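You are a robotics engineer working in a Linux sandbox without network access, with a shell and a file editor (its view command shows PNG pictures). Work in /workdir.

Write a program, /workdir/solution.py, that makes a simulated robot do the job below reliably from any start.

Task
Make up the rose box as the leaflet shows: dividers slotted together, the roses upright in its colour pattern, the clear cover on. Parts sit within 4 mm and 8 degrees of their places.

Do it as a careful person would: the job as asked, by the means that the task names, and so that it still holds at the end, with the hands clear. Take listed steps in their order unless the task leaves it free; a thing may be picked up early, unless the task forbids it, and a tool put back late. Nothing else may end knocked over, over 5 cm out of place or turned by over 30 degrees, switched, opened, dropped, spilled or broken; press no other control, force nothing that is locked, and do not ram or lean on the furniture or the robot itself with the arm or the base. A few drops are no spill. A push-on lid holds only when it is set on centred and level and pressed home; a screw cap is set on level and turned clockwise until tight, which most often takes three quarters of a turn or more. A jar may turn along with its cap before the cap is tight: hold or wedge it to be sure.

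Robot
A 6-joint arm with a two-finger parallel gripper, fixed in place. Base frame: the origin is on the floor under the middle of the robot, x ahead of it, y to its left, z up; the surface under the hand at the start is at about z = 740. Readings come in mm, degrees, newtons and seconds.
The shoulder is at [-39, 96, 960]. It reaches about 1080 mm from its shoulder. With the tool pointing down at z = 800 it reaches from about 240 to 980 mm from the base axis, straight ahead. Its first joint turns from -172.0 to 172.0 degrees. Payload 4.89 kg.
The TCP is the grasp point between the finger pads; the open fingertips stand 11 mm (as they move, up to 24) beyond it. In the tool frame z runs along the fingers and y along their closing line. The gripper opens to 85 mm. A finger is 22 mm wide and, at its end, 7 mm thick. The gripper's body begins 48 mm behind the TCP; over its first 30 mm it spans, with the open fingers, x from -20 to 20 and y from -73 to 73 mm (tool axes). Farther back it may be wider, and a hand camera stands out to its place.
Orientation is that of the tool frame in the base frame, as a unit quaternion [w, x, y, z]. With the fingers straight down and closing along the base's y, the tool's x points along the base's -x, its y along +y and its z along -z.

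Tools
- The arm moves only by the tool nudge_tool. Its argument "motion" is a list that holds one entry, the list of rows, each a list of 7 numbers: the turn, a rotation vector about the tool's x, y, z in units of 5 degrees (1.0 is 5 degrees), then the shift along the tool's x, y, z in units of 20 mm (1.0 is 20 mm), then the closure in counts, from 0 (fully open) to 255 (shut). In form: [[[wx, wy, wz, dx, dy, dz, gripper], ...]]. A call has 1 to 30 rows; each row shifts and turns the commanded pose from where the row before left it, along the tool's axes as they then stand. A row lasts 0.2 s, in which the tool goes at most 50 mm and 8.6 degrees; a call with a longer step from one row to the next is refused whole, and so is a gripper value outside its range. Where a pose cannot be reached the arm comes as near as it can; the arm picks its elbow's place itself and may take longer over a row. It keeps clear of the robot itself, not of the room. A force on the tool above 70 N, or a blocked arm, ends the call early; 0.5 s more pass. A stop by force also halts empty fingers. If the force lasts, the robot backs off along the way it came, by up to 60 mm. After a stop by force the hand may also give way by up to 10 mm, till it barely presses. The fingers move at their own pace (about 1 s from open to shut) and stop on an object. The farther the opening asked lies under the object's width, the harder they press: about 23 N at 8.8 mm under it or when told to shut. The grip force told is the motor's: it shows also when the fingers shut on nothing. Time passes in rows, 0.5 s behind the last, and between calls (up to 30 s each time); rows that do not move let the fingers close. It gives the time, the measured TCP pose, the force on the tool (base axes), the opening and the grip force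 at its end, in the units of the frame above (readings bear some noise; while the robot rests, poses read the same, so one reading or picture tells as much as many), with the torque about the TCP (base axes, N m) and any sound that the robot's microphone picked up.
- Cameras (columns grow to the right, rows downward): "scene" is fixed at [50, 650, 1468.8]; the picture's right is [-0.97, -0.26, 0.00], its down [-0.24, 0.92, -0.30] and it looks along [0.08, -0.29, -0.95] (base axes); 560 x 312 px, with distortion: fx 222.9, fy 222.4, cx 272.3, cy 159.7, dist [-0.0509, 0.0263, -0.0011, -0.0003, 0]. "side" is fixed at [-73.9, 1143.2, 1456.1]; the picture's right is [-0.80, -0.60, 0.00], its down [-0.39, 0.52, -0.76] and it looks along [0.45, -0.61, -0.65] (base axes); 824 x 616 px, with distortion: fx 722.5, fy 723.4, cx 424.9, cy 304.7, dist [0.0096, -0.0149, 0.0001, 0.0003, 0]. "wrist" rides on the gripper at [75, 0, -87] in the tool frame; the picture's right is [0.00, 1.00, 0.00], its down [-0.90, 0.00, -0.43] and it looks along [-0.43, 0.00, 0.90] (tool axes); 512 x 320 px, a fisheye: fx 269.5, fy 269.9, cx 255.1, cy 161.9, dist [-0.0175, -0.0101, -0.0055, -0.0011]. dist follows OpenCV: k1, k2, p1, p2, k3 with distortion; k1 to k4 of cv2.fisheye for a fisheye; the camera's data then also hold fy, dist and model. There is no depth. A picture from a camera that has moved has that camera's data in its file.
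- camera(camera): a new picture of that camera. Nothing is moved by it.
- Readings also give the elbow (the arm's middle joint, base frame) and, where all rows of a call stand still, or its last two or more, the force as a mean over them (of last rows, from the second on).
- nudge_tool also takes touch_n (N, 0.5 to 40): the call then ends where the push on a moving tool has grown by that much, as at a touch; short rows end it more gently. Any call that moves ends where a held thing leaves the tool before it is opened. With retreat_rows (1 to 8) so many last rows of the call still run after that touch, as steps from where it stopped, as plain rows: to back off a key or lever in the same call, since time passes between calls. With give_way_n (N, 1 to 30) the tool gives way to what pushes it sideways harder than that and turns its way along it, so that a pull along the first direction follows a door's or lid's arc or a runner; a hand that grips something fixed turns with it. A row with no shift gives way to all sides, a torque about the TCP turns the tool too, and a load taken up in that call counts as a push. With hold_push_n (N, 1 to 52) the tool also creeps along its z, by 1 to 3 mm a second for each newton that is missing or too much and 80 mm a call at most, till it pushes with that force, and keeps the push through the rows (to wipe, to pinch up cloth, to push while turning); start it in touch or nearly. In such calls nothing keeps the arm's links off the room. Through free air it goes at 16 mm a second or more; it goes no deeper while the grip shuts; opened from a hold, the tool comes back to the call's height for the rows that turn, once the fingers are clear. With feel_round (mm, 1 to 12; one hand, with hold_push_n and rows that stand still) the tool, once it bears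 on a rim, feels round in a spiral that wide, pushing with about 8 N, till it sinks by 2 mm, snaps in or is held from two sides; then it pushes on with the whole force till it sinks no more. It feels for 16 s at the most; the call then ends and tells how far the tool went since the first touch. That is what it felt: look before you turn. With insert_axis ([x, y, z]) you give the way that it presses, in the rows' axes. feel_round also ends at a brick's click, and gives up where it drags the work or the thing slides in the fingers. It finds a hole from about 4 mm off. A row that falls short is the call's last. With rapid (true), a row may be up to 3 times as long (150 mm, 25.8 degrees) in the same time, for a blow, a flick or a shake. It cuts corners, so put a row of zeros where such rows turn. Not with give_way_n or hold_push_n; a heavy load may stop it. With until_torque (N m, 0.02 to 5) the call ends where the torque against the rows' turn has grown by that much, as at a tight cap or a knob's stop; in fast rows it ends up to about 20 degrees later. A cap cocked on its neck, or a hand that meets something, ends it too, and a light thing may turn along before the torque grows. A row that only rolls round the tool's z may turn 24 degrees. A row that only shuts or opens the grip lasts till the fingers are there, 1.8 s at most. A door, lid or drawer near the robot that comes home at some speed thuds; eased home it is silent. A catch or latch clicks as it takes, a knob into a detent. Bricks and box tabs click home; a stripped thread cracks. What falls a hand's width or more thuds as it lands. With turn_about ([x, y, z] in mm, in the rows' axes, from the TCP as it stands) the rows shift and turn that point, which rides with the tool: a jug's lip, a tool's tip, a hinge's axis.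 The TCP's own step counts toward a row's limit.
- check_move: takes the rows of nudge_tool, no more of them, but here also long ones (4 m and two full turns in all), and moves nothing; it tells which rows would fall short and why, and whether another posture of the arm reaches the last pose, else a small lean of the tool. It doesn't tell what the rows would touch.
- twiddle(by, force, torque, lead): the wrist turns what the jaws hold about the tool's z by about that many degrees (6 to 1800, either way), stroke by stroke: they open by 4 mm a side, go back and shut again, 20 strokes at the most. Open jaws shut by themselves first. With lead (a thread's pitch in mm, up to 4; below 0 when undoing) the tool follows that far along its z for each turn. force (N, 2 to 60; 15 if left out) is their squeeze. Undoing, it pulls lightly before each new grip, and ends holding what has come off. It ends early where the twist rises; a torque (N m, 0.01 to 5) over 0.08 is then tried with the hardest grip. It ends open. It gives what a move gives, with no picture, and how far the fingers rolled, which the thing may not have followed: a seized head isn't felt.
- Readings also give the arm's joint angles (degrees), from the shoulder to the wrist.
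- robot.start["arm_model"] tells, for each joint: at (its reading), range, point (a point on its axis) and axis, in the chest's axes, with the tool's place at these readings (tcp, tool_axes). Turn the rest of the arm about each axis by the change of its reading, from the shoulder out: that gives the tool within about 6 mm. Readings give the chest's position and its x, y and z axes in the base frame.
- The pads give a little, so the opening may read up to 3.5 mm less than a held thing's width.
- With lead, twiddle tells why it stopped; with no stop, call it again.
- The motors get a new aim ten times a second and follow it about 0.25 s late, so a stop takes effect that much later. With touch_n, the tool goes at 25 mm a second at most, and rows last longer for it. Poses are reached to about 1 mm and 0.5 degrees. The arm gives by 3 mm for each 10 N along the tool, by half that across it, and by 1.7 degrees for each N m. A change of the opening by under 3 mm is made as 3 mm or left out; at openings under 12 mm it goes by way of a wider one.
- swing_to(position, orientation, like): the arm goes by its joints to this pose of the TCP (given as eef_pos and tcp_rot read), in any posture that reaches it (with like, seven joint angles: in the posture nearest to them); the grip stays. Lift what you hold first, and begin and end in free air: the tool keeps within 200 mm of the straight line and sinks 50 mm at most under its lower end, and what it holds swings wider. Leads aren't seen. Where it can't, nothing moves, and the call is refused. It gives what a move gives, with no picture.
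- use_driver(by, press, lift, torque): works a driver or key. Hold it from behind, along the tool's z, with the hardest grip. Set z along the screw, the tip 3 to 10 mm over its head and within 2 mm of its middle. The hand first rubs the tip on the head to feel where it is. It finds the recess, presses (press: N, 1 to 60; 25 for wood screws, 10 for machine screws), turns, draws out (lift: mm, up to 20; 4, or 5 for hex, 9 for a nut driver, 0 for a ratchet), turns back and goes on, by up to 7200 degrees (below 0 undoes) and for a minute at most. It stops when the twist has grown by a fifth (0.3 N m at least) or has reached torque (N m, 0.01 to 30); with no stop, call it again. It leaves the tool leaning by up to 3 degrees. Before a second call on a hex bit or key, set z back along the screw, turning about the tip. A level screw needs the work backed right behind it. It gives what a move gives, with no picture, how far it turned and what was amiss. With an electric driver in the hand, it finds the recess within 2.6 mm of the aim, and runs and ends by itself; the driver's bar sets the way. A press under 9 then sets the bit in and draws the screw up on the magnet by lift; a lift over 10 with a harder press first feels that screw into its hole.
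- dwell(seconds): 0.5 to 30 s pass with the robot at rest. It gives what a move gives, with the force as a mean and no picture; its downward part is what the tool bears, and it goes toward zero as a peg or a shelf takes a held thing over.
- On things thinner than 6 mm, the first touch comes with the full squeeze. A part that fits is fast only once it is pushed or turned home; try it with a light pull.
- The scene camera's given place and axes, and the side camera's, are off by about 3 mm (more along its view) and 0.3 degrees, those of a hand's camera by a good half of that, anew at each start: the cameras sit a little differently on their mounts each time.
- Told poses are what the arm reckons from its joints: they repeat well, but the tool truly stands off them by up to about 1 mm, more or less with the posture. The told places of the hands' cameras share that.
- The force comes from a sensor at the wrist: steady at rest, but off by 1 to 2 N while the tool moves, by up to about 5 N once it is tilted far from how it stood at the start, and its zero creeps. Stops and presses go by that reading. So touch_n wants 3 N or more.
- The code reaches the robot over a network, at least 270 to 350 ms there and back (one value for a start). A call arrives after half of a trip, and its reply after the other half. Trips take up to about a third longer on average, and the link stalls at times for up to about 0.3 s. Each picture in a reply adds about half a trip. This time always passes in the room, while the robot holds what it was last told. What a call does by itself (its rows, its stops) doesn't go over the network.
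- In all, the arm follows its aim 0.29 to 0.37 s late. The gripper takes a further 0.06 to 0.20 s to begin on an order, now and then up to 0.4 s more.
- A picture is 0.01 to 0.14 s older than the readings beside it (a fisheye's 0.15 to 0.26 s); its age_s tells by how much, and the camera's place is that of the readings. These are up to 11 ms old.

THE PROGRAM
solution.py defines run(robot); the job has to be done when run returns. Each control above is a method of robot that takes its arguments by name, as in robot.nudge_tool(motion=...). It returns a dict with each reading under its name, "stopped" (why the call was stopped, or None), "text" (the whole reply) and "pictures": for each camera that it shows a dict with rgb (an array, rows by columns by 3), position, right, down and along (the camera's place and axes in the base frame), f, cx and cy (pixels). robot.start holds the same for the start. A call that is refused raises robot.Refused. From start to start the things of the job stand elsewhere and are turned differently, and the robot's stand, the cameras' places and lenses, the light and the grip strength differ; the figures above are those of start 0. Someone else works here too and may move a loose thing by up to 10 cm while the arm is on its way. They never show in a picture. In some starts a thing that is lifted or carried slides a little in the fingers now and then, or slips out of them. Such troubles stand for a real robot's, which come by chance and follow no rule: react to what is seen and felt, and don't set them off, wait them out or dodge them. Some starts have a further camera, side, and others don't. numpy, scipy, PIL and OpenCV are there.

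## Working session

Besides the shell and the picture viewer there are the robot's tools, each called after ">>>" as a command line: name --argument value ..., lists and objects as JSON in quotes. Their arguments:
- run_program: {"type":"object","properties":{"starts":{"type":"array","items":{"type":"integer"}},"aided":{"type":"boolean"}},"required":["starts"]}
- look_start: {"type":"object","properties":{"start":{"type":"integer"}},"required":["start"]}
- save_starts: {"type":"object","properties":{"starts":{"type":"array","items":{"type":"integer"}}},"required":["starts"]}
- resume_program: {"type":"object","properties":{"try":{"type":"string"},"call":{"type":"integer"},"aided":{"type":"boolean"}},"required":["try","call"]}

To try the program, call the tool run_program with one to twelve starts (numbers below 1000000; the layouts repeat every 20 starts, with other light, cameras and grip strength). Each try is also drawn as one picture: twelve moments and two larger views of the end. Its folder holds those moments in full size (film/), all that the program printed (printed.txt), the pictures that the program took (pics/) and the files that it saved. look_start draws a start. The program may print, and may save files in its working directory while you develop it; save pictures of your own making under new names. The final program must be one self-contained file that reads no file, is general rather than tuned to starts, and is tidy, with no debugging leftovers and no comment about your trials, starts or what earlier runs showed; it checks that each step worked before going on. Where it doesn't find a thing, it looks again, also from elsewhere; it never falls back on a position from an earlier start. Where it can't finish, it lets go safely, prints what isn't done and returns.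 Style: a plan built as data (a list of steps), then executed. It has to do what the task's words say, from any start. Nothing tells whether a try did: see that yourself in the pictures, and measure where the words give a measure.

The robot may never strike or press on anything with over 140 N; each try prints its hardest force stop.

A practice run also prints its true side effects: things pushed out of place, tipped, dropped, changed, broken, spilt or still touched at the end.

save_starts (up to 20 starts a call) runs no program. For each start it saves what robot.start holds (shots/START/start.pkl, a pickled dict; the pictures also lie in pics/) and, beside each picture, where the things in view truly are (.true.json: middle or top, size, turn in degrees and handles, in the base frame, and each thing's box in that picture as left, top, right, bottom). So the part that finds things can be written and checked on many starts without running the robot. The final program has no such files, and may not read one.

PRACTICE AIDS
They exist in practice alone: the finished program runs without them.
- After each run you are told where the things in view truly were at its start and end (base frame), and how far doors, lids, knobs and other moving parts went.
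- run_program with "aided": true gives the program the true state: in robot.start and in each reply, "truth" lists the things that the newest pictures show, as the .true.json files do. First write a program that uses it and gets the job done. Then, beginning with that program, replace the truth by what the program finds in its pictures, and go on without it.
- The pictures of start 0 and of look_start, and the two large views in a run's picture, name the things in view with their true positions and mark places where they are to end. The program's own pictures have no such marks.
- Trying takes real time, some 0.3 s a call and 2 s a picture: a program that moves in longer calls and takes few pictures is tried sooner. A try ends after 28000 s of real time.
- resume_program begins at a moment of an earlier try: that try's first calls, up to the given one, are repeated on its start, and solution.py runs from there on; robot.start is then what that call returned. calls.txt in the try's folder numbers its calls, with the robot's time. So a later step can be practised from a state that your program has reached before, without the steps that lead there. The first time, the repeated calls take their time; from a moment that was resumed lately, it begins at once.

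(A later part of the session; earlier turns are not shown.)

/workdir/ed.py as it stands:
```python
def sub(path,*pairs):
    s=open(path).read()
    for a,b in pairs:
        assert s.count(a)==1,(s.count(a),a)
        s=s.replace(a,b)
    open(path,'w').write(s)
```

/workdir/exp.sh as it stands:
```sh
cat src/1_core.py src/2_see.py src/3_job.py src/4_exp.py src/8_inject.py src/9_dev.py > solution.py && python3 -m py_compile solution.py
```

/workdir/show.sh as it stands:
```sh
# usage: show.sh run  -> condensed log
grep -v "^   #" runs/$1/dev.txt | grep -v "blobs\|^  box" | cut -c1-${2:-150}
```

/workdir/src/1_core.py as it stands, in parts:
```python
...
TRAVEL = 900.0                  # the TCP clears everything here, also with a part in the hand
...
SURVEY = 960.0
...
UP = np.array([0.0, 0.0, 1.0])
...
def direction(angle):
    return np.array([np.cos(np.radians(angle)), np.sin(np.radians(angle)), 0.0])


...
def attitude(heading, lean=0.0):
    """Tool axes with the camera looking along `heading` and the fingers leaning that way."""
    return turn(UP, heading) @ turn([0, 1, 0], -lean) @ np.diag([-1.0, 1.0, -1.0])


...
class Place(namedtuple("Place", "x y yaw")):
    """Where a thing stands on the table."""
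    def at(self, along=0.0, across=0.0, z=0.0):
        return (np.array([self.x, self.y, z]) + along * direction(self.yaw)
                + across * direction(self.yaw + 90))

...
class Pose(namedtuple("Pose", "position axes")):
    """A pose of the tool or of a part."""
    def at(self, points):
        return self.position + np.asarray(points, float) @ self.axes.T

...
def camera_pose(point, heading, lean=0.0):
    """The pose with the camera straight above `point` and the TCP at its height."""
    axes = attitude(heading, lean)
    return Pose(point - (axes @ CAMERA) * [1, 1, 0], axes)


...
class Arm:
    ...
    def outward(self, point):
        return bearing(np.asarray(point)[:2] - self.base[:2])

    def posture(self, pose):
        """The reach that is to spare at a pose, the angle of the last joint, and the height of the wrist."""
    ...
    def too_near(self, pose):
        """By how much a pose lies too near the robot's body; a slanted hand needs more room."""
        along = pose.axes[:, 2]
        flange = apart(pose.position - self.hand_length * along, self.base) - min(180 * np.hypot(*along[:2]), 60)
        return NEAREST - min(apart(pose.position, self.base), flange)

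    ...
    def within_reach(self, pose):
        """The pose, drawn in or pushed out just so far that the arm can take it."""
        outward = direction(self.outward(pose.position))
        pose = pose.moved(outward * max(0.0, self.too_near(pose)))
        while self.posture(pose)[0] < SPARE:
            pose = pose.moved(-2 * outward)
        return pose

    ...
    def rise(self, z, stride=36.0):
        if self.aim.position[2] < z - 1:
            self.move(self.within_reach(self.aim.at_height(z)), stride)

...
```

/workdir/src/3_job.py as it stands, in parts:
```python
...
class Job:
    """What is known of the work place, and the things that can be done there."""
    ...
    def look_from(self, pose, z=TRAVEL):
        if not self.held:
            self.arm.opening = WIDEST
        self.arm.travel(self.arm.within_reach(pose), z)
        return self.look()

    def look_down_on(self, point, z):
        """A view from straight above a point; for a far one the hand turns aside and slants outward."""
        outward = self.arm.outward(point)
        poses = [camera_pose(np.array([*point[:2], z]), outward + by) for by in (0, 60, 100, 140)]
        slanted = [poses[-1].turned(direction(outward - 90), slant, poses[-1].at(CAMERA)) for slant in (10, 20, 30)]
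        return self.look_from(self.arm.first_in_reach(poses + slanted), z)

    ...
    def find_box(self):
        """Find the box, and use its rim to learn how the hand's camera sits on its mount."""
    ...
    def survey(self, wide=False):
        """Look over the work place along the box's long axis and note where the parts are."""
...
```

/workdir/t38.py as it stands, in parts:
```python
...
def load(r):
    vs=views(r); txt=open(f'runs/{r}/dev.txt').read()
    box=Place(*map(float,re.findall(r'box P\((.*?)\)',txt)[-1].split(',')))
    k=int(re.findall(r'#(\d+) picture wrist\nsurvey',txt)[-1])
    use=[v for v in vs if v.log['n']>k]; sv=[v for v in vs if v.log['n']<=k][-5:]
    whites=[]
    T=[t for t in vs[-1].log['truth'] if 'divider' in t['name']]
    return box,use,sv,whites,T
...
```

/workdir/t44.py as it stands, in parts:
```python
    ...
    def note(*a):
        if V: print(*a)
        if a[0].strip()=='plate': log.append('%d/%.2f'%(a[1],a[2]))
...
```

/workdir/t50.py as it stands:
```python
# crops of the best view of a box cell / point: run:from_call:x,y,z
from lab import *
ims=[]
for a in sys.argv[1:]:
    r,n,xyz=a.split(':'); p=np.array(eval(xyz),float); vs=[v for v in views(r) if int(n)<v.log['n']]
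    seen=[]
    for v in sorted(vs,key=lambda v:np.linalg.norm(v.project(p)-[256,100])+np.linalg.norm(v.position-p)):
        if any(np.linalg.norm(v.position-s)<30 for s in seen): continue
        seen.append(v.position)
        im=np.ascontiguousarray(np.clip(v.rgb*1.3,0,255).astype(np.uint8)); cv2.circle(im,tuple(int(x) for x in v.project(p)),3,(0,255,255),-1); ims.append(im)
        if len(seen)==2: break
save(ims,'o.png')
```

>>> run_program --starts '[249,252,245,250,243,240,254,258]'

```text
start 249: the program ran to its end; ended at 1673 s after 950 calls; force stops 0; side effects: none; picture: runs/031_start249/film.png
truly, at the start (base frame, mm): long divider middle [618.0, 710.0, 766.0], turned -90.0 degrees; long divider middle [644.0, 710.0, 766.0], turned -90.0 degrees; short divider middle [540.0, 710.0, 766.0], turned -90.0 degrees; short divider middle [566.0, 710.0, 766.0], turned -90.0 degrees; short divider middle [592.0, 710.0, 766.0], turned -90.0 degrees; red paper rose middle [357.0, 469.0, 777.0], turned -146.0 degrees; pink paper rose middle [486.0, 741.0, 777.0], turned -90.0 degrees; pink paper rose middle [424.0, 803.0, 777.0], turned -90.0 degrees; red paper rose middle [486.0, 617.0, 777.0], turned -90.0 degrees; pink paper rose middle [376.0, 665.0, 777.0], turned 176.0 degrees; white paper rose middle [362.0, 741.0, 777.0], turned -90.0 degrees; white paper rose middle [486.0, 803.0, 777.0], turned -90.0 degrees; pink paper rose middle [558.0, 880.0, 760.0], turned 177.0 degrees; red paper rose middle [486.0, 679.0, 777.0], turned -90.0 degrees; pink paper rose middle [424.0, 741.0, 777.0], turned -90.0 degrees; pink paper rose middle [362.0, 803.0, 777.0], turned -90.0 degrees
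truly, at the end (base frame, mm): long divider middle [552.0, 424.0, 771.0], turned -90.0 degrees; long divider middle [494.0, 424.0, 771.0], turned -90.0 degrees; short divider middle [523.0, 482.0, 771.0], turned 180.0 degrees; short divider middle [523.0, 366.0, 771.0], turned 180.0 degrees; short divider middle [523.0, 424.0, 771.0], turned -180.0 degrees; red paper rose middle [580.0, 338.0, 782.0], turned 155.0 degrees; pink paper rose middle [521.0, 338.0, 782.0], turned -45.0 degrees; pink paper rose middle [465.0, 395.0, 782.0], turned -135.0 degrees; red paper rose middle [465.0, 337.0, 782.0], turned -54.0 degrees; pink paper rose middle [580.0, 395.0, 782.0], turned 116.0 degrees; white paper rose middle [521.0, 395.0, 782.0], turned -135.0 degrees; white paper rose middle [522.0, 453.0, 782.0], turned 46.0 degrees; pink paper rose middle [465.0, 453.0, 782.0], turned 75.0 degrees; red paper rose middle [464.0, 512.0, 782.0], turned -15.0 degrees; pink paper rose middle [580.0, 453.0, 782.0], turned -148.0 degrees; pink paper rose middle [523.0, 511.0, 782.0], turned -75.0 degrees
slot in a short divider: the divider's far end doesn't find its slot
set a white rose: stopped in row 1: the held thing left the tool
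set a white rose: the fingers met something on the way down
set a pink rose: stopped in row 1: the held thing left the tool
set a white rose: the fingers met something on the way down
set a white rose: stopped in row 1: the held thing left the tool
set a pink rose: stopped in row 1: the held thing left the tool
set a pink rose: stopped in row 1: the held thing left the tool
set a red rose: stopped in row 1: the held thing left the tool

start 252: the program ran to its end; ended at 1393 s after 818 calls; force stops 0; side effects: none; picture: runs/031_start252/film.png
truly, at the start (base frame, mm): long divider middle [568.0, 710.0, 766.0], turned -90.0 degrees; long divider middle [594.0, 710.0, 766.0], turned -90.0 degrees; short divider middle [490.0, 710.0, 766.0], turned -90.0 degrees; short divider middle [516.0, 710.0, 766.0], turned -90.0 degrees; short divider middle [542.0, 710.0, 766.0], turned -90.0 degrees; red paper rose middle [312.0, 679.0, 777.0], turned -90.0 degrees; pink paper rose middle [436.0, 741.0, 777.0], turned -90.0 degrees; pink paper rose middle [373.0, 753.0, 777.0], turned -89.0 degrees; red paper rose middle [436.0, 617.0, 777.0], turned -90.0 degrees; pink paper rose middle [374.0, 679.0, 777.0], turned -90.0 degrees; white paper rose middle [312.0, 741.0, 777.0], turned -90.0 degrees; white paper rose middle [436.0, 803.0, 777.0], turned -90.0 degrees; pink paper rose middle [321.0, 530.0, 777.0], turned 89.0 degrees; red paper rose middle [510.0, 880.0, 760.0], turned -2.0 degrees; pink paper rose middle [333.0, 446.0, 777.0], turned 161.0 degrees; pink paper rose middle [312.0, 803.0, 777.0], turned -90.0 degrees
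truly, at the end (base frame, mm): long divider middle [502.0, 424.0, 771.0], turned -90.0 degrees; long divider middle [444.0, 424.0, 771.0], turned -90.0 degrees; short divider middle [474.0, 482.0, 771.0], turned 180.0 degrees; short divider middle [473.0, 366.0, 771.0], turned 180.0 degrees; short divider middle [474.0, 424.0, 771.0], turned 180.0 degrees; red paper rose middle [533.0, 511.0, 782.0], turned -31.0 degrees; pink paper rose middle [415.0, 396.0, 782.0], turned 165.0 degrees; pink paper rose middle [474.0, 511.0, 782.0], turned -76.0 degrees; red paper rose middle [532.0, 338.0, 782.0], turned -150.0 degrees; pink paper rose middle [532.0, 454.0, 782.0], turned -165.0 degrees; white paper rose middle [474.0, 396.0, 782.0], turned -150.0 degrees; white paper rose middle [473.0, 454.0, 782.0], turned -57.0 degrees; pink paper rose middle [473.0, 337.0, 782.0], turned 119.0 degrees; red paper rose middle [415.0, 512.0, 782.0], turned 104.0 degrees; pink paper rose middle [531.0, 396.0, 782.0], turned 107.0 degrees; pink paper rose middle [415.0, 454.0, 782.0], turned -166.0 degrees
set a white rose: stopped in row 1: the held thing left the tool
set a white rose: stopped in row 1: the held thing left the tool
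set a pink rose: stopped in row 1: the held thing left the tool
set a pink rose: stopped in row 1: the held thing left the tool
set a red rose: stopped in row 1: the held thing left the tool
put the cover on: stopped in row 1: the held thing left the tool

start 245: the program ran to its end; ended at 1163 s after 690 calls; force stops 0; side effects: none; picture: runs/031_start245/film.png
truly, at the start (base frame, mm): long divider middle [768.0, -240.0, 766.0], turned -90.0 degrees; long divider middle [794.0, -240.0, 766.0], turned -90.0 degrees; short divider middle [690.0, -240.0, 766.0], turned -90.0 degrees; short divider middle [716.0, -240.0, 766.0], turned -90.0 degrees; short divider middle [742.0, -240.0, 766.0], turned -90.0 degrees; red paper rose middle [512.0, -271.0, 777.0], turned -90.0 degrees; pink paper rose middle [636.0, -209.0, 777.0], turned -90.0 degrees; pink paper rose middle [574.0, -147.0, 777.0], turned -90.0 degrees; red paper rose middle [636.0, -333.0, 777.0], turned -90.0 degrees; pink paper rose middle [527.0, -465.0, 777.0], turned -170.0 degrees; white paper rose middle [512.0, -209.0, 777.0], turned -90.0 degrees; white paper rose middle [636.0, -147.0, 777.0], turned -90.0 degrees; pink paper rose middle [512.0, -333.0, 777.0], turned -90.0 degrees; red paper rose middle [574.0, -344.0, 777.0], turned 160.0 degrees; pink paper rose middle [574.0, -209.0, 777.0], turned -90.0 degrees; pink paper rose middle [511.0, -135.0, 777.0], turned 32.0 degrees
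truly, at the end (base frame, mm): long divider middle [704.0, -525.0, 771.0], turned -90.0 degrees; long divider middle [646.0, -525.0, 771.0], turned -90.0 degrees; short divider middle [675.0, -467.0, 771.0], turned 0.0 degrees; short divider middle [674.0, -582.0, 771.0], turned 0.0 degrees; short divider middle [675.0, -525.0, 771.0], turned 0.0 degrees; red paper rose middle [512.0, -271.0, 777.0], turned -90.0 degrees; pink paper rose middle [733.0, -496.0, 782.0], turned -98.0 degrees; pink paper rose middle [617.0, -553.0, 782.0], turned -75.0 degrees; red paper rose middle [637.0, -331.0, 777.0], turned -89.0 degrees; pink paper rose middle [733.0, -554.0, 782.0], turned -126.0 degrees; white paper rose middle [674.0, -553.0, 782.0], turned -46.0 degrees; white paper rose middle [673.0, -495.0, 782.0], turned -135.0 degrees; pink paper rose middle [674.0, -612.0, 782.0], turned -135.0 degrees; red paper rose middle [574.0, -344.0, 777.0], turned 160.0 degrees; pink paper rose middle [620.0, -366.0, 769.0], turned -86.0 degrees; pink paper rose middle [676.0, -438.0, 782.0], turned -45.0 degrees
set a white rose: stopped in row 1: the held thing left the tool
set a pink rose: stopped in row 1: the held thing left the tool
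set a pink rose: stopped in row 3: the held thing left the tool
set a pink rose: stopped in row 1: the held thing left the tool
set a pink rose: the part isn't in the fingers
set a pink rose: the part isn't in the fingers
set a pink rose: the fingers met something on the way down
set a pink rose: the fingers met something on the way down
set a pink rose: the fingers met something on the way down
set a pink rose: the fingers met something on the way down
Not done: set a pink rose; set a red rose; set a red rose; set a red rose; set a red rose; keep the box open;

start 250: the program ran to its end; ended at 589 s after 332 calls; force stops 0; side effects: none; picture: runs/031_start250/film.png
truly, at the start (base frame, mm): long divider middle [642.0, 303.0, 766.0], turned -45.0 degrees; long divider middle [660.0, 321.0, 766.0], turned -45.0 degrees; short divider middle [587.0, 247.0, 766.0], turned -45.0 degrees; short divider middle [605.0, 266.0, 766.0], turned -45.0 degrees; short divider middle [624.0, 284.0, 766.0], turned -45.0 degrees; red paper rose middle [477.0, 368.0, 760.0], turned -132.0 degrees; pink paper rose middle [527.0, 231.0, 777.0], turned -45.0 degrees; pink paper rose middle [499.0, 49.0, 777.0], turned 28.0 degrees; red paper rose middle [614.0, 144.0, 777.0], turned -45.0 degrees; pink paper rose middle [527.0, 144.0, 777.0], turned -45.0 degrees; white paper rose middle [439.0, 144.0, 777.0], turned -45.0 degrees; white paper rose middle [483.0, 275.0, 777.0], turned -45.0 degrees; pink paper rose middle [730.0, -165.0, 777.0], turned -105.0 degrees; red paper rose middle [680.0, -112.0, 777.0], turned 141.0 degrees; pink paper rose middle [571.0, 95.0, 777.0], turned -167.0 degrees; pink paper rose middle [395.0, 187.0, 777.0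], turned -45.0 degrees
truly, at the end (base frame, mm): long divider middle [796.0, 56.0, 771.0], turned -45.0 degrees; long divider middle [755.0, 15.0, 771.0], turned -45.0 degrees; short divider middle [735.0, 76.0, 771.0], turned 45.0 degrees; short divider middle [817.0, -5.0, 771.0], turned 46.0 degrees; short divider middle [776.0, 36.0, 771.0], turned 46.0 degrees; red paper rose middle [477.0, 368.0, 760.0], turned -132.0 degrees; pink paper rose middle [527.0, 231.0, 777.0], turned -45.0 degrees; pink paper rose middle [499.0, 50.0, 777.0], turned 28.0 degrees; red paper rose middle [615.0, 144.0, 777.0], turned -45.0 degrees; pink paper rose middle [527.0, 144.0, 777.0], turned -45.0 degrees; white paper rose middle [731.0, 188.0, 769.0], turned 134.0 degrees; white paper rose middle [746.0, 55.0, 782.0], turned 3.0 degrees; pink paper rose middle [730.0, -165.0, 777.0], turned -105.0 degrees; red paper rose middle [680.0, -112.0, 777.0], turned 141.0 degrees; pink paper rose middle [571.0, 95.0, 777.0], turned -167.0 degrees; pink paper rose middle [395.0, 187.0, 777.0], turned -45.0 degrees
set a white rose: stopped in row 1: the held thing left the tool
set a white rose: stopped in row 1: the held thing left the tool
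set a white rose: stopped in row 1: the held thing left the tool
set a white rose: the fallen rose can't be got at
set a white rose: the fallen rose can't be got at
Not done: set a white rose; set a white rose; set a pink rose; set a pink rose; set a pink rose; set a pink ro

start 243: the program ran to its end; ended at 1035 s after 507 calls; force stops 0; side effects: none; picture: runs/031_start243/film.png
truly, at the start (base frame, mm): long divider middle [518.0, 710.0, 766.0], turned -90.0 degrees; long divider middle [544.0, 710.0, 766.0], turned -90.0 degrees; short divider middle [440.0, 710.0, 766.0], turned -90.0 degrees; short divider middle [466.0, 710.0, 766.0], turned -90.0 degrees; short divider middle [492.0, 710.0, 766.0], turned -90.0 degrees; red paper rose middle [262.0, 679.0, 777.0], turned -90.0 degrees; pink paper rose middle [386.0, 741.0, 777.0], turned -90.0 degrees; pink paper rose middle [326.0, 828.0, 777.0], turned 9.0 degrees; red paper rose middle [386.0, 617.0, 777.0], turned -90.0 degrees; pink paper rose middle [324.0, 679.0, 777.0], turned -90.0 degrees; white paper rose middle [262.0, 741.0, 777.0], turned -90.0 degrees; white paper rose middle [386.0, 803.0, 777.0], turned -90.0 degrees; pink paper rose middle [253.0, 518.0, 777.0], turned 40.0 degrees; red paper rose middle [386.0, 679.0, 777.0], turned -90.0 degrees; pink paper rose middle [324.0, 741.0, 777.0], turned -90.0 degrees; pink paper rose middle [262.0, 803.0, 777.0], turned -90.0 degrees
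truly, at the end (base frame, mm): long divider middle [453.0, 425.0, 771.0], turned -90.0 degrees; long divider middle [395.0, 425.0, 771.0], turned -90.0 degrees; short divider middle [424.0, 483.0, 771.0], turned 0.0 degrees; short divider middle [424.0, 368.0, 771.0], turned -180.0 degrees; short divider middle [424.0, 426.0, 771.0], turned -180.0 degrees; red paper rose middle [262.0, 679.0, 777.0], turned -90.0 degrees; pink paper rose middle [386.0, 741.0, 777.0], turned -90.0 degrees; pink paper rose middle [326.0, 828.0, 777.0], turned 9.0 degrees; red paper rose middle [386.0, 617.0, 777.0], turned -89.0 degrees; pink paper rose middle [324.0, 679.0, 777.0], turned -90.0 degrees; white paper rose middle [422.0, 396.0, 782.0], turned -45.0 degrees; white paper rose middle [435.0, 575.0, 769.0], turned 57.0 degrees; pink paper rose middle [253.0, 518.0, 777.0], turned 40.0 degrees; red paper rose middle [386.0, 679.0, 777.0], turned -90.0 degrees; pink paper rose middle [324.0, 741.0, 777.0], turned -90.0 degrees; pink paper rose middle [262.0, 803.0, 777.0], turned -90.0 degrees
slot in a long divider: the divider has shifted in the hand
slot in a short divider: stopped in row 4: the held thing left the tool
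set a white rose: stopped in row 1: the held thing left the tool
set a white rose: the fingers met something on the way down
set a white rose: the fingers met something on the way down
set a white rose: the fingers met something on the way down
set a white rose: the fallen rose can't be got at
Not done: set a white rose; set a pink rose; set a pink rose; set a pink rose; set a pink rose; set a pink ros

start 240: the program ran to its end; ended at 989 s after 583 calls; force stops 0; side effects: none; picture: runs/031_start240/film.png
truly, at the start (base frame, mm): long divider middle [518.0, 710.0, 766.0], turned -90.0 degrees; long divider middle [544.0, 710.0, 766.0], turned -90.0 degrees; short divider middle [440.0, 710.0, 766.0], turned -90.0 degrees; short divider middle [466.0, 710.0, 766.0], turned -90.0 degrees; short divider middle [492.0, 710.0, 766.0], turned -90.0 degrees; red paper rose middle [260.0, 529.0, 777.0], turned -12.0 degrees; pink paper rose middle [386.0, 741.0, 777.0], turned -90.0 degrees; pink paper rose middle [314.0, 876.0, 760.0], turned 29.0 degrees; red paper rose middle [386.0, 617.0, 777.0], turned -90.0 degrees; pink paper rose middle [324.0, 679.0, 777.0], turned -90.0 degrees; white paper rose middle [262.0, 741.0, 777.0], turned -90.0 degrees; white paper rose middle [386.0, 803.0, 777.0], turned -90.0 degrees; pink paper rose middle [261.0, 645.0, 777.0], turned 107.0 degrees; red paper rose middle [386.0, 679.0, 777.0], turned -90.0 degrees; pink paper rose middle [263.0, 414.0, 777.0], turned -28.0 degrees; pink paper rose middle [262.0, 803.0, 777.0], turned -90.0 degrees
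truly, at the end (base frame, mm): long divider middle [451.0, 424.0, 771.0], turned -90.0 degrees; long divider middle [393.0, 425.0, 771.0], turned -90.0 degrees; short divider middle [422.0, 483.0, 771.0], turned 179.0 degrees; short divider middle [422.0, 367.0, 771.0], turned -180.0 degrees; short divider middle [422.0, 425.0, 771.0], turned -180.0 degrees; red paper rose middle [378.0, 432.0, 816.0], turned -65.0 degrees; pink paper rose middle [364.0, 395.0, 782.0], turned -150.0 degrees; pink paper rose middle [356.0, 461.0, 782.0], turned 145.0 degrees; red paper rose middle [386.0, 617.0, 777.0], turned -91.0 degrees; pink paper rose middle [422.0, 338.0, 782.0], turned -45.0 degrees; white paper rose middle [424.0, 394.0, 782.0], turned -16.0 degrees; white paper rose middle [422.0, 454.0, 782.0], turned -75.0 degrees; pink paper rose middle [481.0, 454.0, 782.0], turned 32.0 degrees; red paper rose middle [386.0, 679.0, 777.0], turned -90.0 degrees; pink paper rose middle [481.0, 396.0, 782.0], turned -88.0 degrees; pink paper rose middle [421.0, 512.0, 782.0], turned -75.0 degrees
set a white rose: stopped in row 1: the held thing left the tool
set a pink rose: stopped in row 1: the held thing left the tool
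set a pink rose: stopped in row 1: the held thing left the tool
set a pink rose: stopped in row 1: the held thing left the tool
set a pink rose: stopped in row 1: the held thing left the tool
set a red rose: stopped in row 1: the held thing left the tool
set a white rose: the fingers met something on the way down
set a white rose: the fingers met something on the way down
set a white rose: the fingers met something on the way down
set a white rose: the fingers met something on the way down
Not done: set a white rose; set a white rose; set a pink rose; set a pink rose; set a pink rose; set a pink ro

start 254: the program ran to its end; ended at 794 s after 467 calls; force stops 0; side effects: none; picture: runs/031_start254/film.png
truly, at the start (base frame, mm): long divider middle [518.0, 660.0, 766.0], turned -90.0 degrees; long divider middle [544.0, 660.0, 766.0], turned -90.0 degrees; short divider middle [440.0, 660.0, 766.0], turned -90.0 degrees; short divider middle [466.0, 660.0, 766.0], turned -90.0 degrees; short divider middle [492.0, 660.0, 766.0], turned -90.0 degrees; red paper rose middle [262.0, 629.0, 777.0], turned -90.0 degrees; pink paper rose middle [386.0, 691.0, 777.0], turned -90.0 degrees; pink paper rose middle [293.0, 463.0, 777.0], turned -91.0 degrees; red paper rose middle [386.0, 567.0, 777.0], turned -90.0 degrees; pink paper rose middle [324.0, 629.0, 777.0], turned -90.0 degrees; white paper rose middle [262.0, 691.0, 777.0], turned -90.0 degrees; white paper rose middle [386.0, 753.0, 777.0], turned -90.0 degrees; pink paper rose middle [234.0, 329.0, 777.0], turned 3.0 degrees; red paper rose middle [386.0, 629.0, 777.0], turned -90.0 degrees; pink paper rose middle [324.0, 691.0, 777.0], turned -90.0 degrees; pink paper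 rose middle [300.0, 780.0, 777.0], turned 116.0 degrees
truly, at the end (base frame, mm): long divider middle [452.0, 375.0, 771.0], turned -90.0 degrees; long divider middle [394.0, 375.0, 771.0], turned -90.0 degrees; short divider middle [423.0, 432.0, 771.0], turned -180.0 degrees; short divider middle [423.0, 317.0, 771.0], turned -180.0 degrees; short divider middle [423.0, 375.0, 771.0], turned -179.0 degrees; red paper rose middle [262.0, 629.0, 777.0], turned -90.0 degrees; pink paper rose middle [368.0, 397.0, 782.0], turned -131.0 degrees; pink paper rose middle [480.0, 347.0, 782.0], turned -121.0 degrees; red paper rose middle [386.0, 567.0, 777.0], turned -90.0 degrees; pink paper rose middle [480.0, 406.0, 782.0], turned -135.0 degrees; white paper rose middle [421.0, 346.0, 782.0], turned 151.0 degrees; white paper rose middle [422.0, 402.0, 782.0], turned -60.0 degrees; pink paper rose middle [423.0, 290.0, 782.0], turned 34.0 degrees; red paper rose middle [386.0, 629.0, 777.0], turned -90.0 degrees; pink paper rose middle [343.0, 527.0, 769.0], turned -175.0 degrees; pink paper rose middle [300.0, 780.0, 777.0], turned 116.0 degrees
set a white rose: the part isn't in the fingers
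set a pink rose: stopped in row 1: the held thing left the tool
set a pink rose: stopped in row 1: the held thing left the tool
set a pink rose: the fingers met something on the way down
set a pink rose: the fingers met something on the way down
set a pink rose: the fingers met something on the way down
Not done: set a pink rose; set a pink rose; set a pink rose; set a red rose; set a red rose; set a red rose; s

start 258: the program ran to its end; ended at 1335 s after 823 calls; force stops 0; side effects: none; picture: runs/031_start258/film.png
truly, at the start (base frame, mm): long divider middle [568.0, 660.0, 766.0], turned -90.0 degrees; long divider middle [594.0, 660.0, 766.0], turned -90.0 degrees; short divider middle [490.0, 660.0, 766.0], turned -90.0 degrees; short divider middle [516.0, 660.0, 766.0], turned -90.0 degrees; short divider middle [542.0, 660.0, 766.0], turned -90.0 degrees; red paper rose middle [354.0, 554.0, 777.0], turned -26.0 degrees; pink paper rose middle [436.0, 691.0, 777.0], turned -90.0 degrees; pink paper rose middle [374.0, 753.0, 777.0], turned -90.0 degrees; red paper rose middle [290.0, 566.0, 777.0], turned 179.0 degrees; pink paper rose middle [374.0, 629.0, 777.0], turned -90.0 degrees; white paper rose middle [312.0, 691.0, 777.0], turned -90.0 degrees; white paper rose middle [436.0, 753.0, 777.0], turned -90.0 degrees; pink paper rose middle [322.0, 394.0, 777.0], turned -136.0 degrees; red paper rose middle [436.0, 629.0, 777.0], turned -90.0 degrees; pink paper rose middle [310.0, 464.0, 777.0], turned -166.0 degrees; pink paper rose middle [312.0, 753.0, 777.0], turned -90.0 degrees
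truly, at the end (base frame, mm): long divider middle [502.0, 374.0, 771.0], turned -90.0 degrees; long divider middle [444.0, 375.0, 771.0], turned -90.0 degrees; short divider middle [474.0, 433.0, 771.0], turned 179.0 degrees; short divider middle [473.0, 317.0, 771.0], turned 180.0 degrees; short divider middle [474.0, 375.0, 771.0], turned 180.0 degrees; red paper rose middle [354.0, 554.0, 777.0], turned -26.0 degrees; pink paper rose middle [433.0, 627.0, 833.0], turned -101.0 degrees; pink paper rose middle [415.0, 345.0, 782.0], turned -135.0 degrees; red paper rose middle [290.0, 566.0, 777.0], turned 179.0 degrees; pink paper rose middle [531.0, 402.0, 782.0], turned -165.0 degrees; white paper rose middle [473.0, 344.0, 782.0], turned -165.0 degrees; white paper rose middle [473.0, 403.0, 782.0], turned -45.0 degrees; pink paper rose middle [531.0, 344.0, 782.0], turned 165.0 degrees; red paper rose middle [436.0, 629.0, 777.0], turned -90.0 degrees; pink paper rose middle [473.0, 288.0, 782.0], turned -135.0 degrees; pink paper rose middle [472.0, 462.0, 782.0], turned -75.0 degrees
set a white rose: stopped in row 1: the held thing left the tool
set a pink rose: stopped in row 1: the held thing left the tool
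set a pink rose: stopped in row 1: the held thing left the tool
set a pink rose: stopped in row 1: the held thing left the tool
set a pink rose: the part isn't to be seen
set a pink rose: the part isn't to be seen
set a pink rose: the part isn't to be seen
set a pink rose: the part isn't to be seen
set a pink rose: the part isn't to be seen
Not done: set a pink rose; set a red rose; set a red rose; set a red rose; set a red rose; keep the box open;
```

```bash
cd /workdir; for r in 245 250 243; do echo "== $r"; sh show.sh 031_start$r 130 | tac | awk '/INJECT rose/{print; exit} {print}' | tac | grep -v "^STEP\|in cell.*\[\|free\|^survey" | cut -c1-120 | tail -22; done
```

```text
== 245
  hover (0.20 0.07)
  put [ 0.57  0.39 -0.79] 38.80
  in cell (29.00 58.00) None
  rose pink [ 630.51 -372.5   789.  ] [ 629.38 -373.46  777.65] 1.37
  stand up -25.00 72.00 4 15 18
SETBACK the part isn't in the fingers
  in cell (29.00 58.00) None
  rose pink [ 626.93 -370.    789.  ] [ 626.32 -371.22  779.73] 1.34
  stand up -30.00 63.00 8 0 4
SETBACK the fingers met something on the way down
  in cell (29.00 58.00) None
  rose pink [ 627.17 -369.8   789.  ] [ 626.74 -370.87  778.62] 0.95
  stand up -30.00 72.00 8 0 4
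SETBACK the fingers met something on the way down
  in cell (29.00 58.00) None
  rose pink [ 627.61 -369.79  789.  ] [ 626.85 -371.13  779.5 ] 1.48
  stand up -30.00 63.00 8 0 8
SETBACK the fingers met something on the way down
  in cell (29.00 58.00) None
  rose pink [ 627.58 -369.72  789.  ] [ 627.01 -370.9   780.09] 1.25
  stand up -30.00 63.00 8 0 6
SETBACK the fingers met something on the way down
== 250
INJECT rose 12 14
SETBACK stopped in row 1: the held thing left the tool
  in cell (-29.00 0) None
  rose white [802.04   4.65 789.  ] [801.92   4.62 798.63] 0.10
  stand up -30.00 81.00 8 0 11
  put [-0.46  0.   -0.19] 40.40
  in cell (-29.00 0) None
  rose white [723.02 182.74 789.  ] [723.35 182.05 770.86] 0.20
  stand up -145.00 81.00 -1.50 15 0
SETBACK the fallen rose can't be got at
  in cell (-29.00 0) None
  rose white [723.01 181.48 789.  ] [723.57 182.13 769.34] 0.31
  stand up -145.00 81.00 -1.50 15 0
SETBACK the fallen rose can't be got at
== 243
INJECT rose 8 12
SETBACK stopped in row 1: the held thing left the tool
  in cell (29.00 0) None
  rose white [436.87 567.13 789.  ] [437.01 567.32 778.51] 0.14
  stand up -25.00 63.00 1 15 10
SETBACK the fingers met something on the way down
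  in cell (29.00 0) None
  rose white [437.68 569.73 789.  ] [438.06 569.82 778.3 ] 0.04
  stand up -20.00 63.00 1 0 2
SETBACK the fingers met something on the way down
  in cell (29.00 0) None
  rose white [438.84 569.87 789.  ] [439.27 569.97 777.76] 0.10
  stand up -25.00 63.00 8 0 14
SETBACK the fingers met something on the way down
  in cell (29.00 0) None
  rose white [442.2  569.69 789.  ] [442.39 569.93 778.88] 0.13
  stand up -25.00 63.00 8 0 10
SETBACK the fallen rose can't be got at
```

```bash
cd /workdir && for r in 240 254 258; do echo "== $r"; sh show.sh 031_start$r 130 | tac | awk '/INJECT rose/{print; exit} {print}' | tac | grep -v "^STEP\|in cell.*\[\|free\|^survey" | cut -c1-120 | head -18; done; for r in 245 250 243 240 254 258; do tail -1 runs/031_start$r/log.jsonl | cut -c1-12; done
```

```text
== 240
INJECT rose 12 18
SETBACK stopped in row 1: the held thing left the tool
  grip 0 (4 1) 45.10 -224.90
SETBACK the fingers met something on the way down
  grip 0 (4 1) 45.20 -224.80
SETBACK the fingers met something on the way down
  grip 0 (4 1) 45.21 -224.79
SETBACK the fingers met something on the way down
  grip 0 (4 1) 45.19 -224.81
SETBACK the fingers met something on the way down
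== 254
INJECT rose 8 12
SETBACK stopped in row 1: the held thing left the tool
  in cell (-29.00 58.00) None
  rose pink [339.14 533.91 789.  ] [338.87 534.99 772.32] 0.19
  stand up 90.00 81.00 8 0 5
SETBACK the fingers met something on the way down
  in cell (-29.00 58.00) None
  rose pink [343.41 534.02 789.  ] [343.29 535.   772.2 ] 0.01
  stand up 85.00 81.00 8 0 5
SETBACK the fingers met something on the way down
  in cell (-29.00 58.00) None
  rose pink [342.87 534.9  789.  ] [342.66 535.91 772.97] 0.07
  stand up 85.00 81.00 8 0 6
SETBACK the fingers met something on the way down
== 258
INJECT rose 2 3
SETBACK stopped in row 1: the held thing left the tool
  in cell (87.00 0) None
  rose pink [313.05 751.58 789.  ] [312.53 751.75 787.84] 0.56
  grip 0 (4 1) 74.88 89.88
  hover (0.70 0.05)
  put [-0.22  0.09 -0.29] 40.80
  in cell (29.00 58.00) None
SETBACK the part isn't to be seen
  in cell (29.00 58.00) None
SETBACK the part isn't to be seen
  in cell (29.00 58.00) None
SETBACK the part isn't to be seen
  in cell (29.00 58.00) None
SETBACK the part isn't to be seen
  in cell (29.00 58.00) None
SETBACK the part isn't to be seen
{"n": 686, "
{"n": 330, "
{"n": 505, "
{"n": 579, "
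{"n": 463, "
{"n": 821, "
```

```bash
cd /workdir && python3 t50.py 031_start245:640:626,-371,771 031_start250:310:723,182,771 031_start243:440:438,569,771; cp o.png o1.png; python3 t50.py 031_start240:540:378,432,816 031_start254:420:343,535,771 031_start258:700:433,627,833; cp o.png o2.png
```

```text
(no output)
```

View /workdir/o1.png

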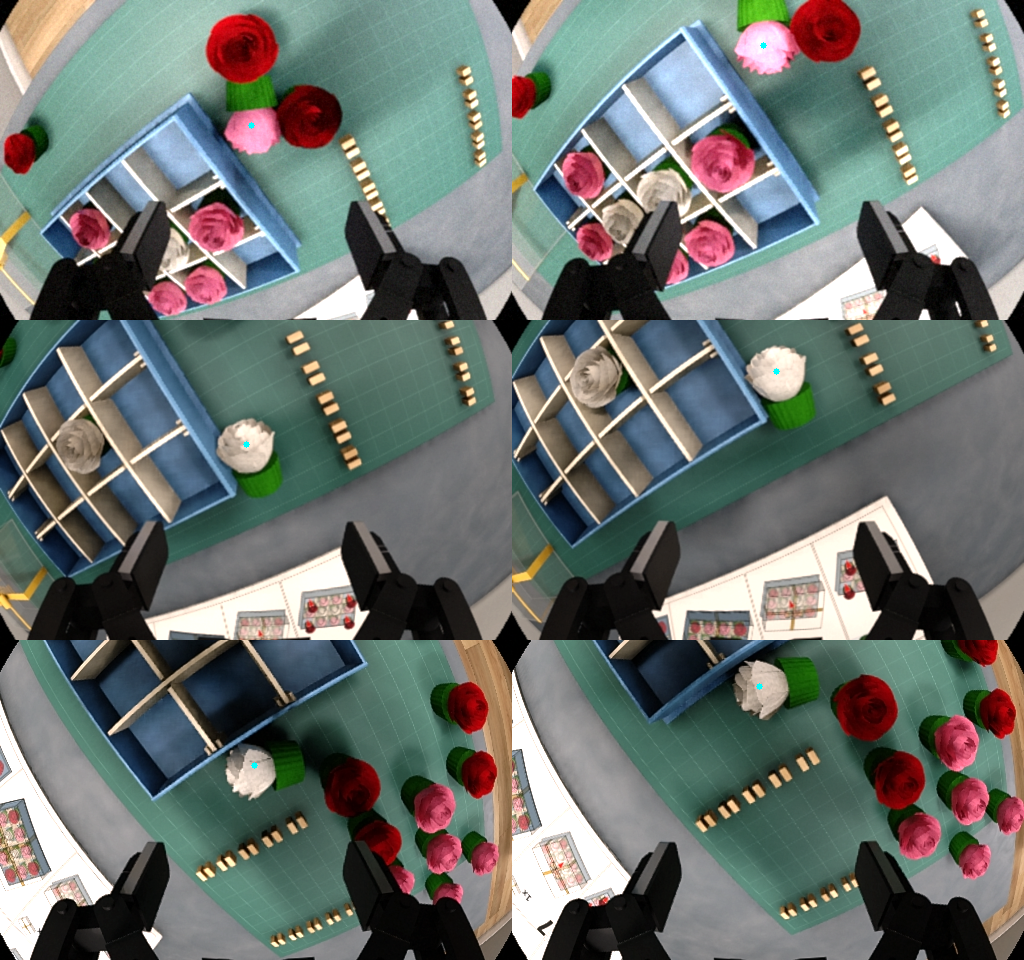

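View /workdir/o2.png

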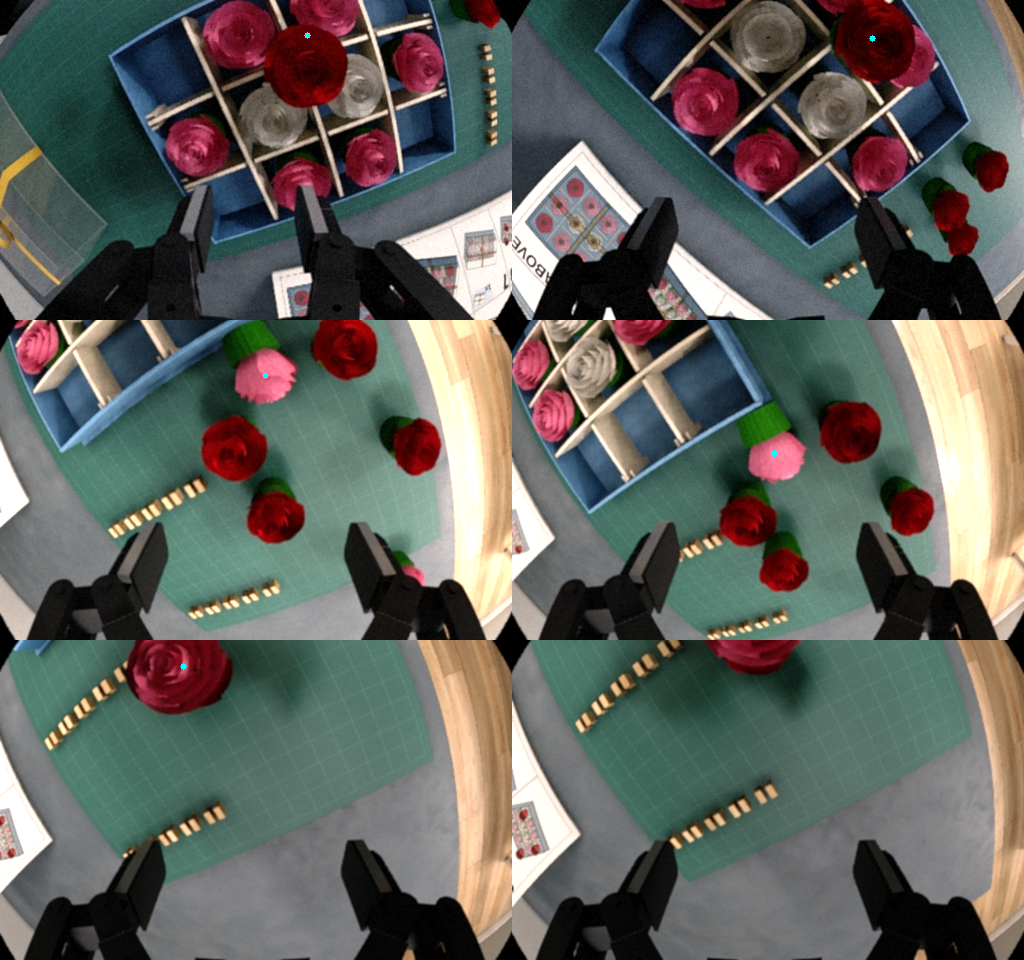

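```bash
cd /workdir && python3 - <<'E'
from lab import *
import glob
seen=set()
for s in (0,9):
  for f in glob.glob(f'shots/{s}/**/*.true.json',recursive=True):
    d=json.load(open(f))
    for t in (d if isinstance(d,list) else d.get('things',[])):
        k=(t['name'].rstrip('0123456789 _'),str(t.get('size')))
        if k not in seen: seen.add(k); print({a:b for a,b in t.items() if a!='box'})
E
grep -A6 "stand up 90" runs/031_start254/dev.txt | cut -c1-200; grep -A5 -m1 "stand up -25.00 63.00 8" runs/031_start243/dev.txt | cut -c1-200; for r in 245 250 243 240 254 258; do grep -v picture runs/031_start$r/calls.txt | tail -1 | cut -c1-80; done
```

```text
{'name': 'long divider', 'centre': [518.0, 710.0, 766.0], 'size': [231.0, 3.0, 34.0], 'yaw': -90.0, 'tilt': 0, 'foot_top_z': [749.0, 783.0]}
{'name': 'short divider', 'centre': [440.0, 710.0, 766.0], 'size': [173.0, 3.0, 34.0], 'yaw': -90.0, 'tilt': 0, 'foot_top_z': [749.0, 783.0]}
{'name': 'red paper rose', 'centre': [260.0, 529.0, 777.0], 'size': [43.0, 43.0, 56.0], 'yaw': -12.0, 'tilt': 0, 'foot_top_z': [749.0, 805.0]}
{'name': 'pink paper rose', 'centre': [386.0, 741.0, 777.0], 'size': [43.0, 43.0, 56.0], 'yaw': -90.0, 'tilt': 0, 'foot_top_z': [749.0, 805.0]}
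{'name': 'white paper rose', 'centre': [262.0, 741.0, 777.0], 'size': [43.0, 43.0, 56.0], 'yaw': -90.0, 'tilt': 0, 'foot_top_z': [749.0, 805.0]}
  stand up 90.00 81.00 8 0 5
   #398 t 687.50 [339.5, 535.8, 824.9] F [0.6, 0.0, 0.5] M [-0.03, 0.07, 0.01] w 52.40 0.10   
   #399 t 689.90 [339.2, 535.7, 800.2] F [0.6, -0.2, 0.2] M [-0.01, 0.05, -0.02] w 52.40 0.50 {'touch_n': 4} stopped in row 8: the force on the tool changed by as much as was asked; the commanded pose
SETBACK the fingers met something on the way down
   #400 t 691.50 [339.5, 535.3, 899.9] F [-0.2, -0.2, 0.4] M [0.0, -0.04, 0.01] w 52.40 0.00   
STEP set a white rose (white -29.00 0)
   #401 t 694.00 [467.2, 356.4, 899.3] F [-0.2, 0.6, 0.4] M [-0.12, -0.05, 0.0] w 85.10 0.00   
  stand up -25.00 63.00 8 0 14
   #483 t 993.10 [438.2, 572.8, 830.3] F [-0.3, -0.7, 0.2] M [0.13, -0.05, 0.02] w 52.50 0.20   
   #484 t 995.70 [438.6, 572.8, 800.5] F [-0.5, -0.7, 0.6] M [0.12, -0.06, 0.01] w 52.50 0.00 {'touch_n': 4} stopped in row 8: the force on the tool changed by as much as was asked; the commanded pose
SETBACK the fingers met something on the way down
   #485 t 997.30 [438.9, 571.9, 900.4] F [0.2, -0.6, 0.0] M [0.1, 0.03, -0.01] w 52.50 0.10   
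STEP set a white rose (white -29.00 0)
690 1162.9 s nudge_tool
332 588.4 s nudge_tool
507 1034.5 s nudge_tool
583 988.4 s nudge_tool
467 793.6 s nudge_tool
823 1334.6 s nudge_tool
```

```bash
cd /workdir && cat > src/4_exp.py <<'E'

INJECT={}; SEED=4
def run(robot):
    job=Job(robot); job.find_box(); job.survey(); box=job.box
    note('ROUND')
    for by, across, back in ((-90, 60, 0), (0, 140, 80), (0, -50, 80), (90, -175, 0), (180, -50, 80)):
        for along in (300, 150, 0, -150)[::-1 if across in (140, -175) else 1]:
            job.look_from(camera_pose(box.at(along, across, TRAVEL) - back * direction(box.yaw + by), box.yaw + by))
    note('ROWS')
    for by, across in ((-90, 200), (90, -100)):
        for along in (-100, 50, 200, 350)[::1 if by<0 else -1]:
            job.look_from(camera_pose(box.at(along, across, SURVEY-20), box.yaw + by),SURVEY-20)
    T=[]
    for l in open('log.jsonl'):
        T+=[t for t in _json.loads(l)['truth'] or [] if 'rose' in t['name'] and (t['tilt']>15 or t['centre'][2]>786) and all(t['centre']!=o['centre'] for o in T)]
    for t in T[:2]:
        note('AROUND',t); p=np.array([*t['centre'][:2],TRAVEL]); o=job.arm.outward(p)
        job.look_down_on(p,TRAVEL)
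        for by in (90,0,-90): job.look_from(camera_pose(p-70*direction(o+by),o+by))
    job.arm.rise(SURVEY)
E
sh exp.sh
```

```text
(no output)
```

>>> resume_program --try "031_start240" --call 583 --aided true

```text
start 240: the program crashed; ended at 993 s after 4 calls; force stops 0; side effects: none; picture: runs/032_start240/film.png
truly, at the start (base frame, mm): long divider middle [518.0, 710.0, 766.0], turned -90.0 degrees; long divider middle [544.0, 710.0, 766.0], turned -90.0 degrees; short divider middle [440.0, 710.0, 766.0], turned -90.0 degrees; short divider middle [466.0, 710.0, 766.0], turned -90.0 degrees; short divider middle [492.0, 710.0, 766.0], turned -90.0 degrees; red paper rose middle [260.0, 529.0, 777.0], turned -12.0 degrees; pink paper rose middle [386.0, 741.0, 777.0], turned -90.0 degrees; pink paper rose middle [314.0, 876.0, 760.0], turned 29.0 degrees; red paper rose middle [386.0, 617.0, 777.0], turned -90.0 degrees; pink paper rose middle [324.0, 679.0, 777.0], turned -90.0 degrees; white paper rose middle [262.0, 741.0, 777.0], turned -90.0 degrees; white paper rose middle [386.0, 803.0, 777.0], turned -90.0 degrees; pink paper rose middle [261.0, 645.0, 777.0], turned 107.0 degrees; red paper rose middle [386.0, 679.0, 777.0], turned -90.0 degrees; pink paper rose middle [263.0, 414.0, 777.0], turned -28.0 degrees; pink paper rose middle [262.0, 803.0, 777.0], turned -90.0 degrees
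truly, at the end (base frame, mm): long divider middle [451.0, 424.0, 771.0], turned -90.0 degrees; long divider middle [393.0, 425.0, 771.0], turned -90.0 degrees; short divider middle [422.0, 483.0, 771.0], turned 179.0 degrees; short divider middle [422.0, 367.0, 771.0], turned -180.0 degrees; short divider middle [422.0, 425.0, 771.0], turned -180.0 degrees; red paper rose middle [378.0, 432.0, 816.0], turned -65.0 degrees; pink paper rose middle [364.0, 395.0, 782.0], turned -150.0 degrees; pink paper rose middle [356.0, 461.0, 782.0], turned 145.0 degrees; red paper rose middle [386.0, 617.0, 777.0], turned -91.0 degrees; pink paper rose middle [422.0, 338.0, 782.0], turned -45.0 degrees; white paper rose middle [424.0, 394.0, 782.0], turned -16.0 degrees; white paper rose middle [422.0, 454.0, 782.0], turned -75.0 degrees; pink paper rose middle [481.0, 454.0, 782.0], turned 32.0 degrees; red paper rose middle [386.0, 679.0, 777.0], turned -90.0 degrees; pink paper rose middle [481.0, 396.0, 782.0], turned -88.0 degrees; pink paper rose middle [421.0, 512.0, 782.0], turned -75.0 degrees
Traceback (most recent call last):
  File "solution.py", line 2042, in run
    try: _run(_Log(robot))
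         ~~~~^^^^^^^^^^^^^
  File "solution.py", line 1954, in run
    job=Job(robot); job.find_box(); job.survey(); box=job.box
                    ~~~~~~~~~~~~^^
  File "solution.py", line 1155, in find_box
    box = self.search_for_box()
  File "solution.py", line 1145, in search_for_box
    for point in self.box_candidates():
                 ~~~~~~~~~~~~~~~~~~~^^
  File "solution.py", line 1139, in box_candidates
    view = self.look_from(Pose(arm.base * [1, 1, 0] + 380 * direction(heading) + (SURVEY + 50) * UP,
  File "solution.py", line 1119, in look_from
    self.arm.travel(self.arm.within_reach(pose), z)
    ~~~~~~~~~~~~~~~^^^^^^^^^^^^^^^^^^^^^^^^^^^^^^^^
  File "solution.py", line 361, in travel
    self.move(goal, stride, via=[self.within_reach(pose.at_height(z))
    ~~~~~~~~~^^^^^^^^^^^^^^^^^^^^^^^^^^^^^^^^^^^^^^^^^^^^^^^^^^^^^^^^
  File "solution.py", line 353, in move
    raise Setback("the arm doesn't get to its pose")
<run_path>.Setback: the arm doesn't get to its pose
```

```bash
cd /workdir; cut -c1-260 runs/032_start240/dev.txt | head -8; cat runs/032_start240/calls.txt | tail -5; ls runs/032_start240; python3 - <<'E'
from t42 import *
class R: start=st; Refused=Exception
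a=Job(R).arm
for r,z,l in ((380,1010,20),(450,1010,20),(520,1010,20),(520,1000,10),(450,1000,0)):
    P=Pose(a.base*[1,1,0]+r*direction(50)+z*UP,attitude(50,l)); print(r,z,l,a.too_near(P),a.posture(P),a.within_reach(P).position)
E
```

```text
   #1 t 990.40 [318.1, 279.2, 1011.1] F [0.3, 0.0, -0.2] M [0.03, 0.05, -0.03] w 85.10 0.00   
   #2 picture wrist
   #3 picture scene
   #4 t 993.00 [259.1, 320.7, 1011.0] F [0.1, -0.5, -0.2] M [0.09, 0.0, -0.02] w 85.10 0.00   ["out of reach, approached as far as the arm can: row 3 (row 3: the arm would meet the robot's body; short by 34.0 mm and 5.0 degrees)"]
Traceback (most recent call last):
  File "solution.py", line 2042, in run
    try: _run(_Log(robot))
         ~~~~^^^^^^^^^^^^^
583 988.4 s nudge_tool
584 990.4 s nudge_tool
585 990.7 s camera
586 991.2 s camera
587 993.0 s nudge_tool
calls.txt
dev.txt
film
film.png
log.jsonl
pics
printed.txt
solution.py
380 1010 20 -2.2067734809833155 (np.float64(517.6448712912894), np.float64(-25.396714015187396), np.float64(1206.5687448498782)) [ 304.56  291.   1010.  ]
450 1010 20 -72.20677348098337 (np.float64(468.93298606882195), np.float64(-20.223091556379142), np.float64(1205.3716102553049)) [ 349.55  344.62 1010.  ]
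520 1010 20 -142.20677348098337 (np.float64(413.0117117696821), np.float64(-16.83739369563409), np.float64(1204.7292567905226)) [ 394.55  398.24 1010.  ]
520 1000 10 -211.70810527430547 (np.float64(371.9647424079065), np.float64(-16.049907735460028), np.float64(1221.7018293812203)) [ 394.55  398.24 1000.  ]
450 1000 0 -215.0 (np.float64(383.39801784947554), np.float64(-17.327446456870813), np.float64(1242.0712)) [ 349.55  344.62 1000.  ]
```

```bash
cd /workdir && python3 - <<'E'
from ed import sub
import re
sub('src/3_job.py',('''+ 380 * direction(heading) + (SURVEY + 50) * UP,
                                       attitude(heading, 20)), SURVEY)''','''+ 480 * direction(heading) + (SURVEY + 50) * UP,
                                       attitude(heading, 10)), SURVEY)'''))
B={}
for s in (245,250,243,240,254,258):
    t=open(f'runs/031_start{s}/dev.txt').read()
    B[tuple(eval(re.findall(r'#\d+ t \S+ (\[.*?\])',t)[-1]))]=eval(re.findall(r'box P(\(.*?\))',t)[-1])
open('boxes.py','w').write(f'''
BOXES={B}
def seeded(robot):
    job=Job(robot); job.box=Place(*BOXES[min(BOXES,key=lambda k:np.linalg.norm(np.subtract(k,robot.start['eef_pos'])))]); return job
''')
sub('src/4_exp.py',('job=Job(robot); job.find_box()','job=seeded(robot); job.find_box()'))
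E
cat boxes.py >> src/4_exp.py; cat boxes.py; sh exp.sh
```

```text
BOXES={(628.1, -376.1, 959.6): (673.7, -524.7, 89.62), (734.2, 177.5, 960.9): (775.8, 35.5, 135.25), (445.7, 581.8, 959.8): (422.8, 425.7, 90.05), (424.1, 394.2, 960.1): (421.0, 425.0, 90.19), (343.8, 536.9, 960.1): (421.7, 376.0, 90.18), (443.3, 716.6, 960.6): (472.3, 373.5, 89.89)}
def seeded(robot):
    job=Job(robot); job.box=Place(*BOXES[min(BOXES,key=lambda k:np.linalg.norm(np.subtract(k,robot.start['eef_pos'])))]); return job
```

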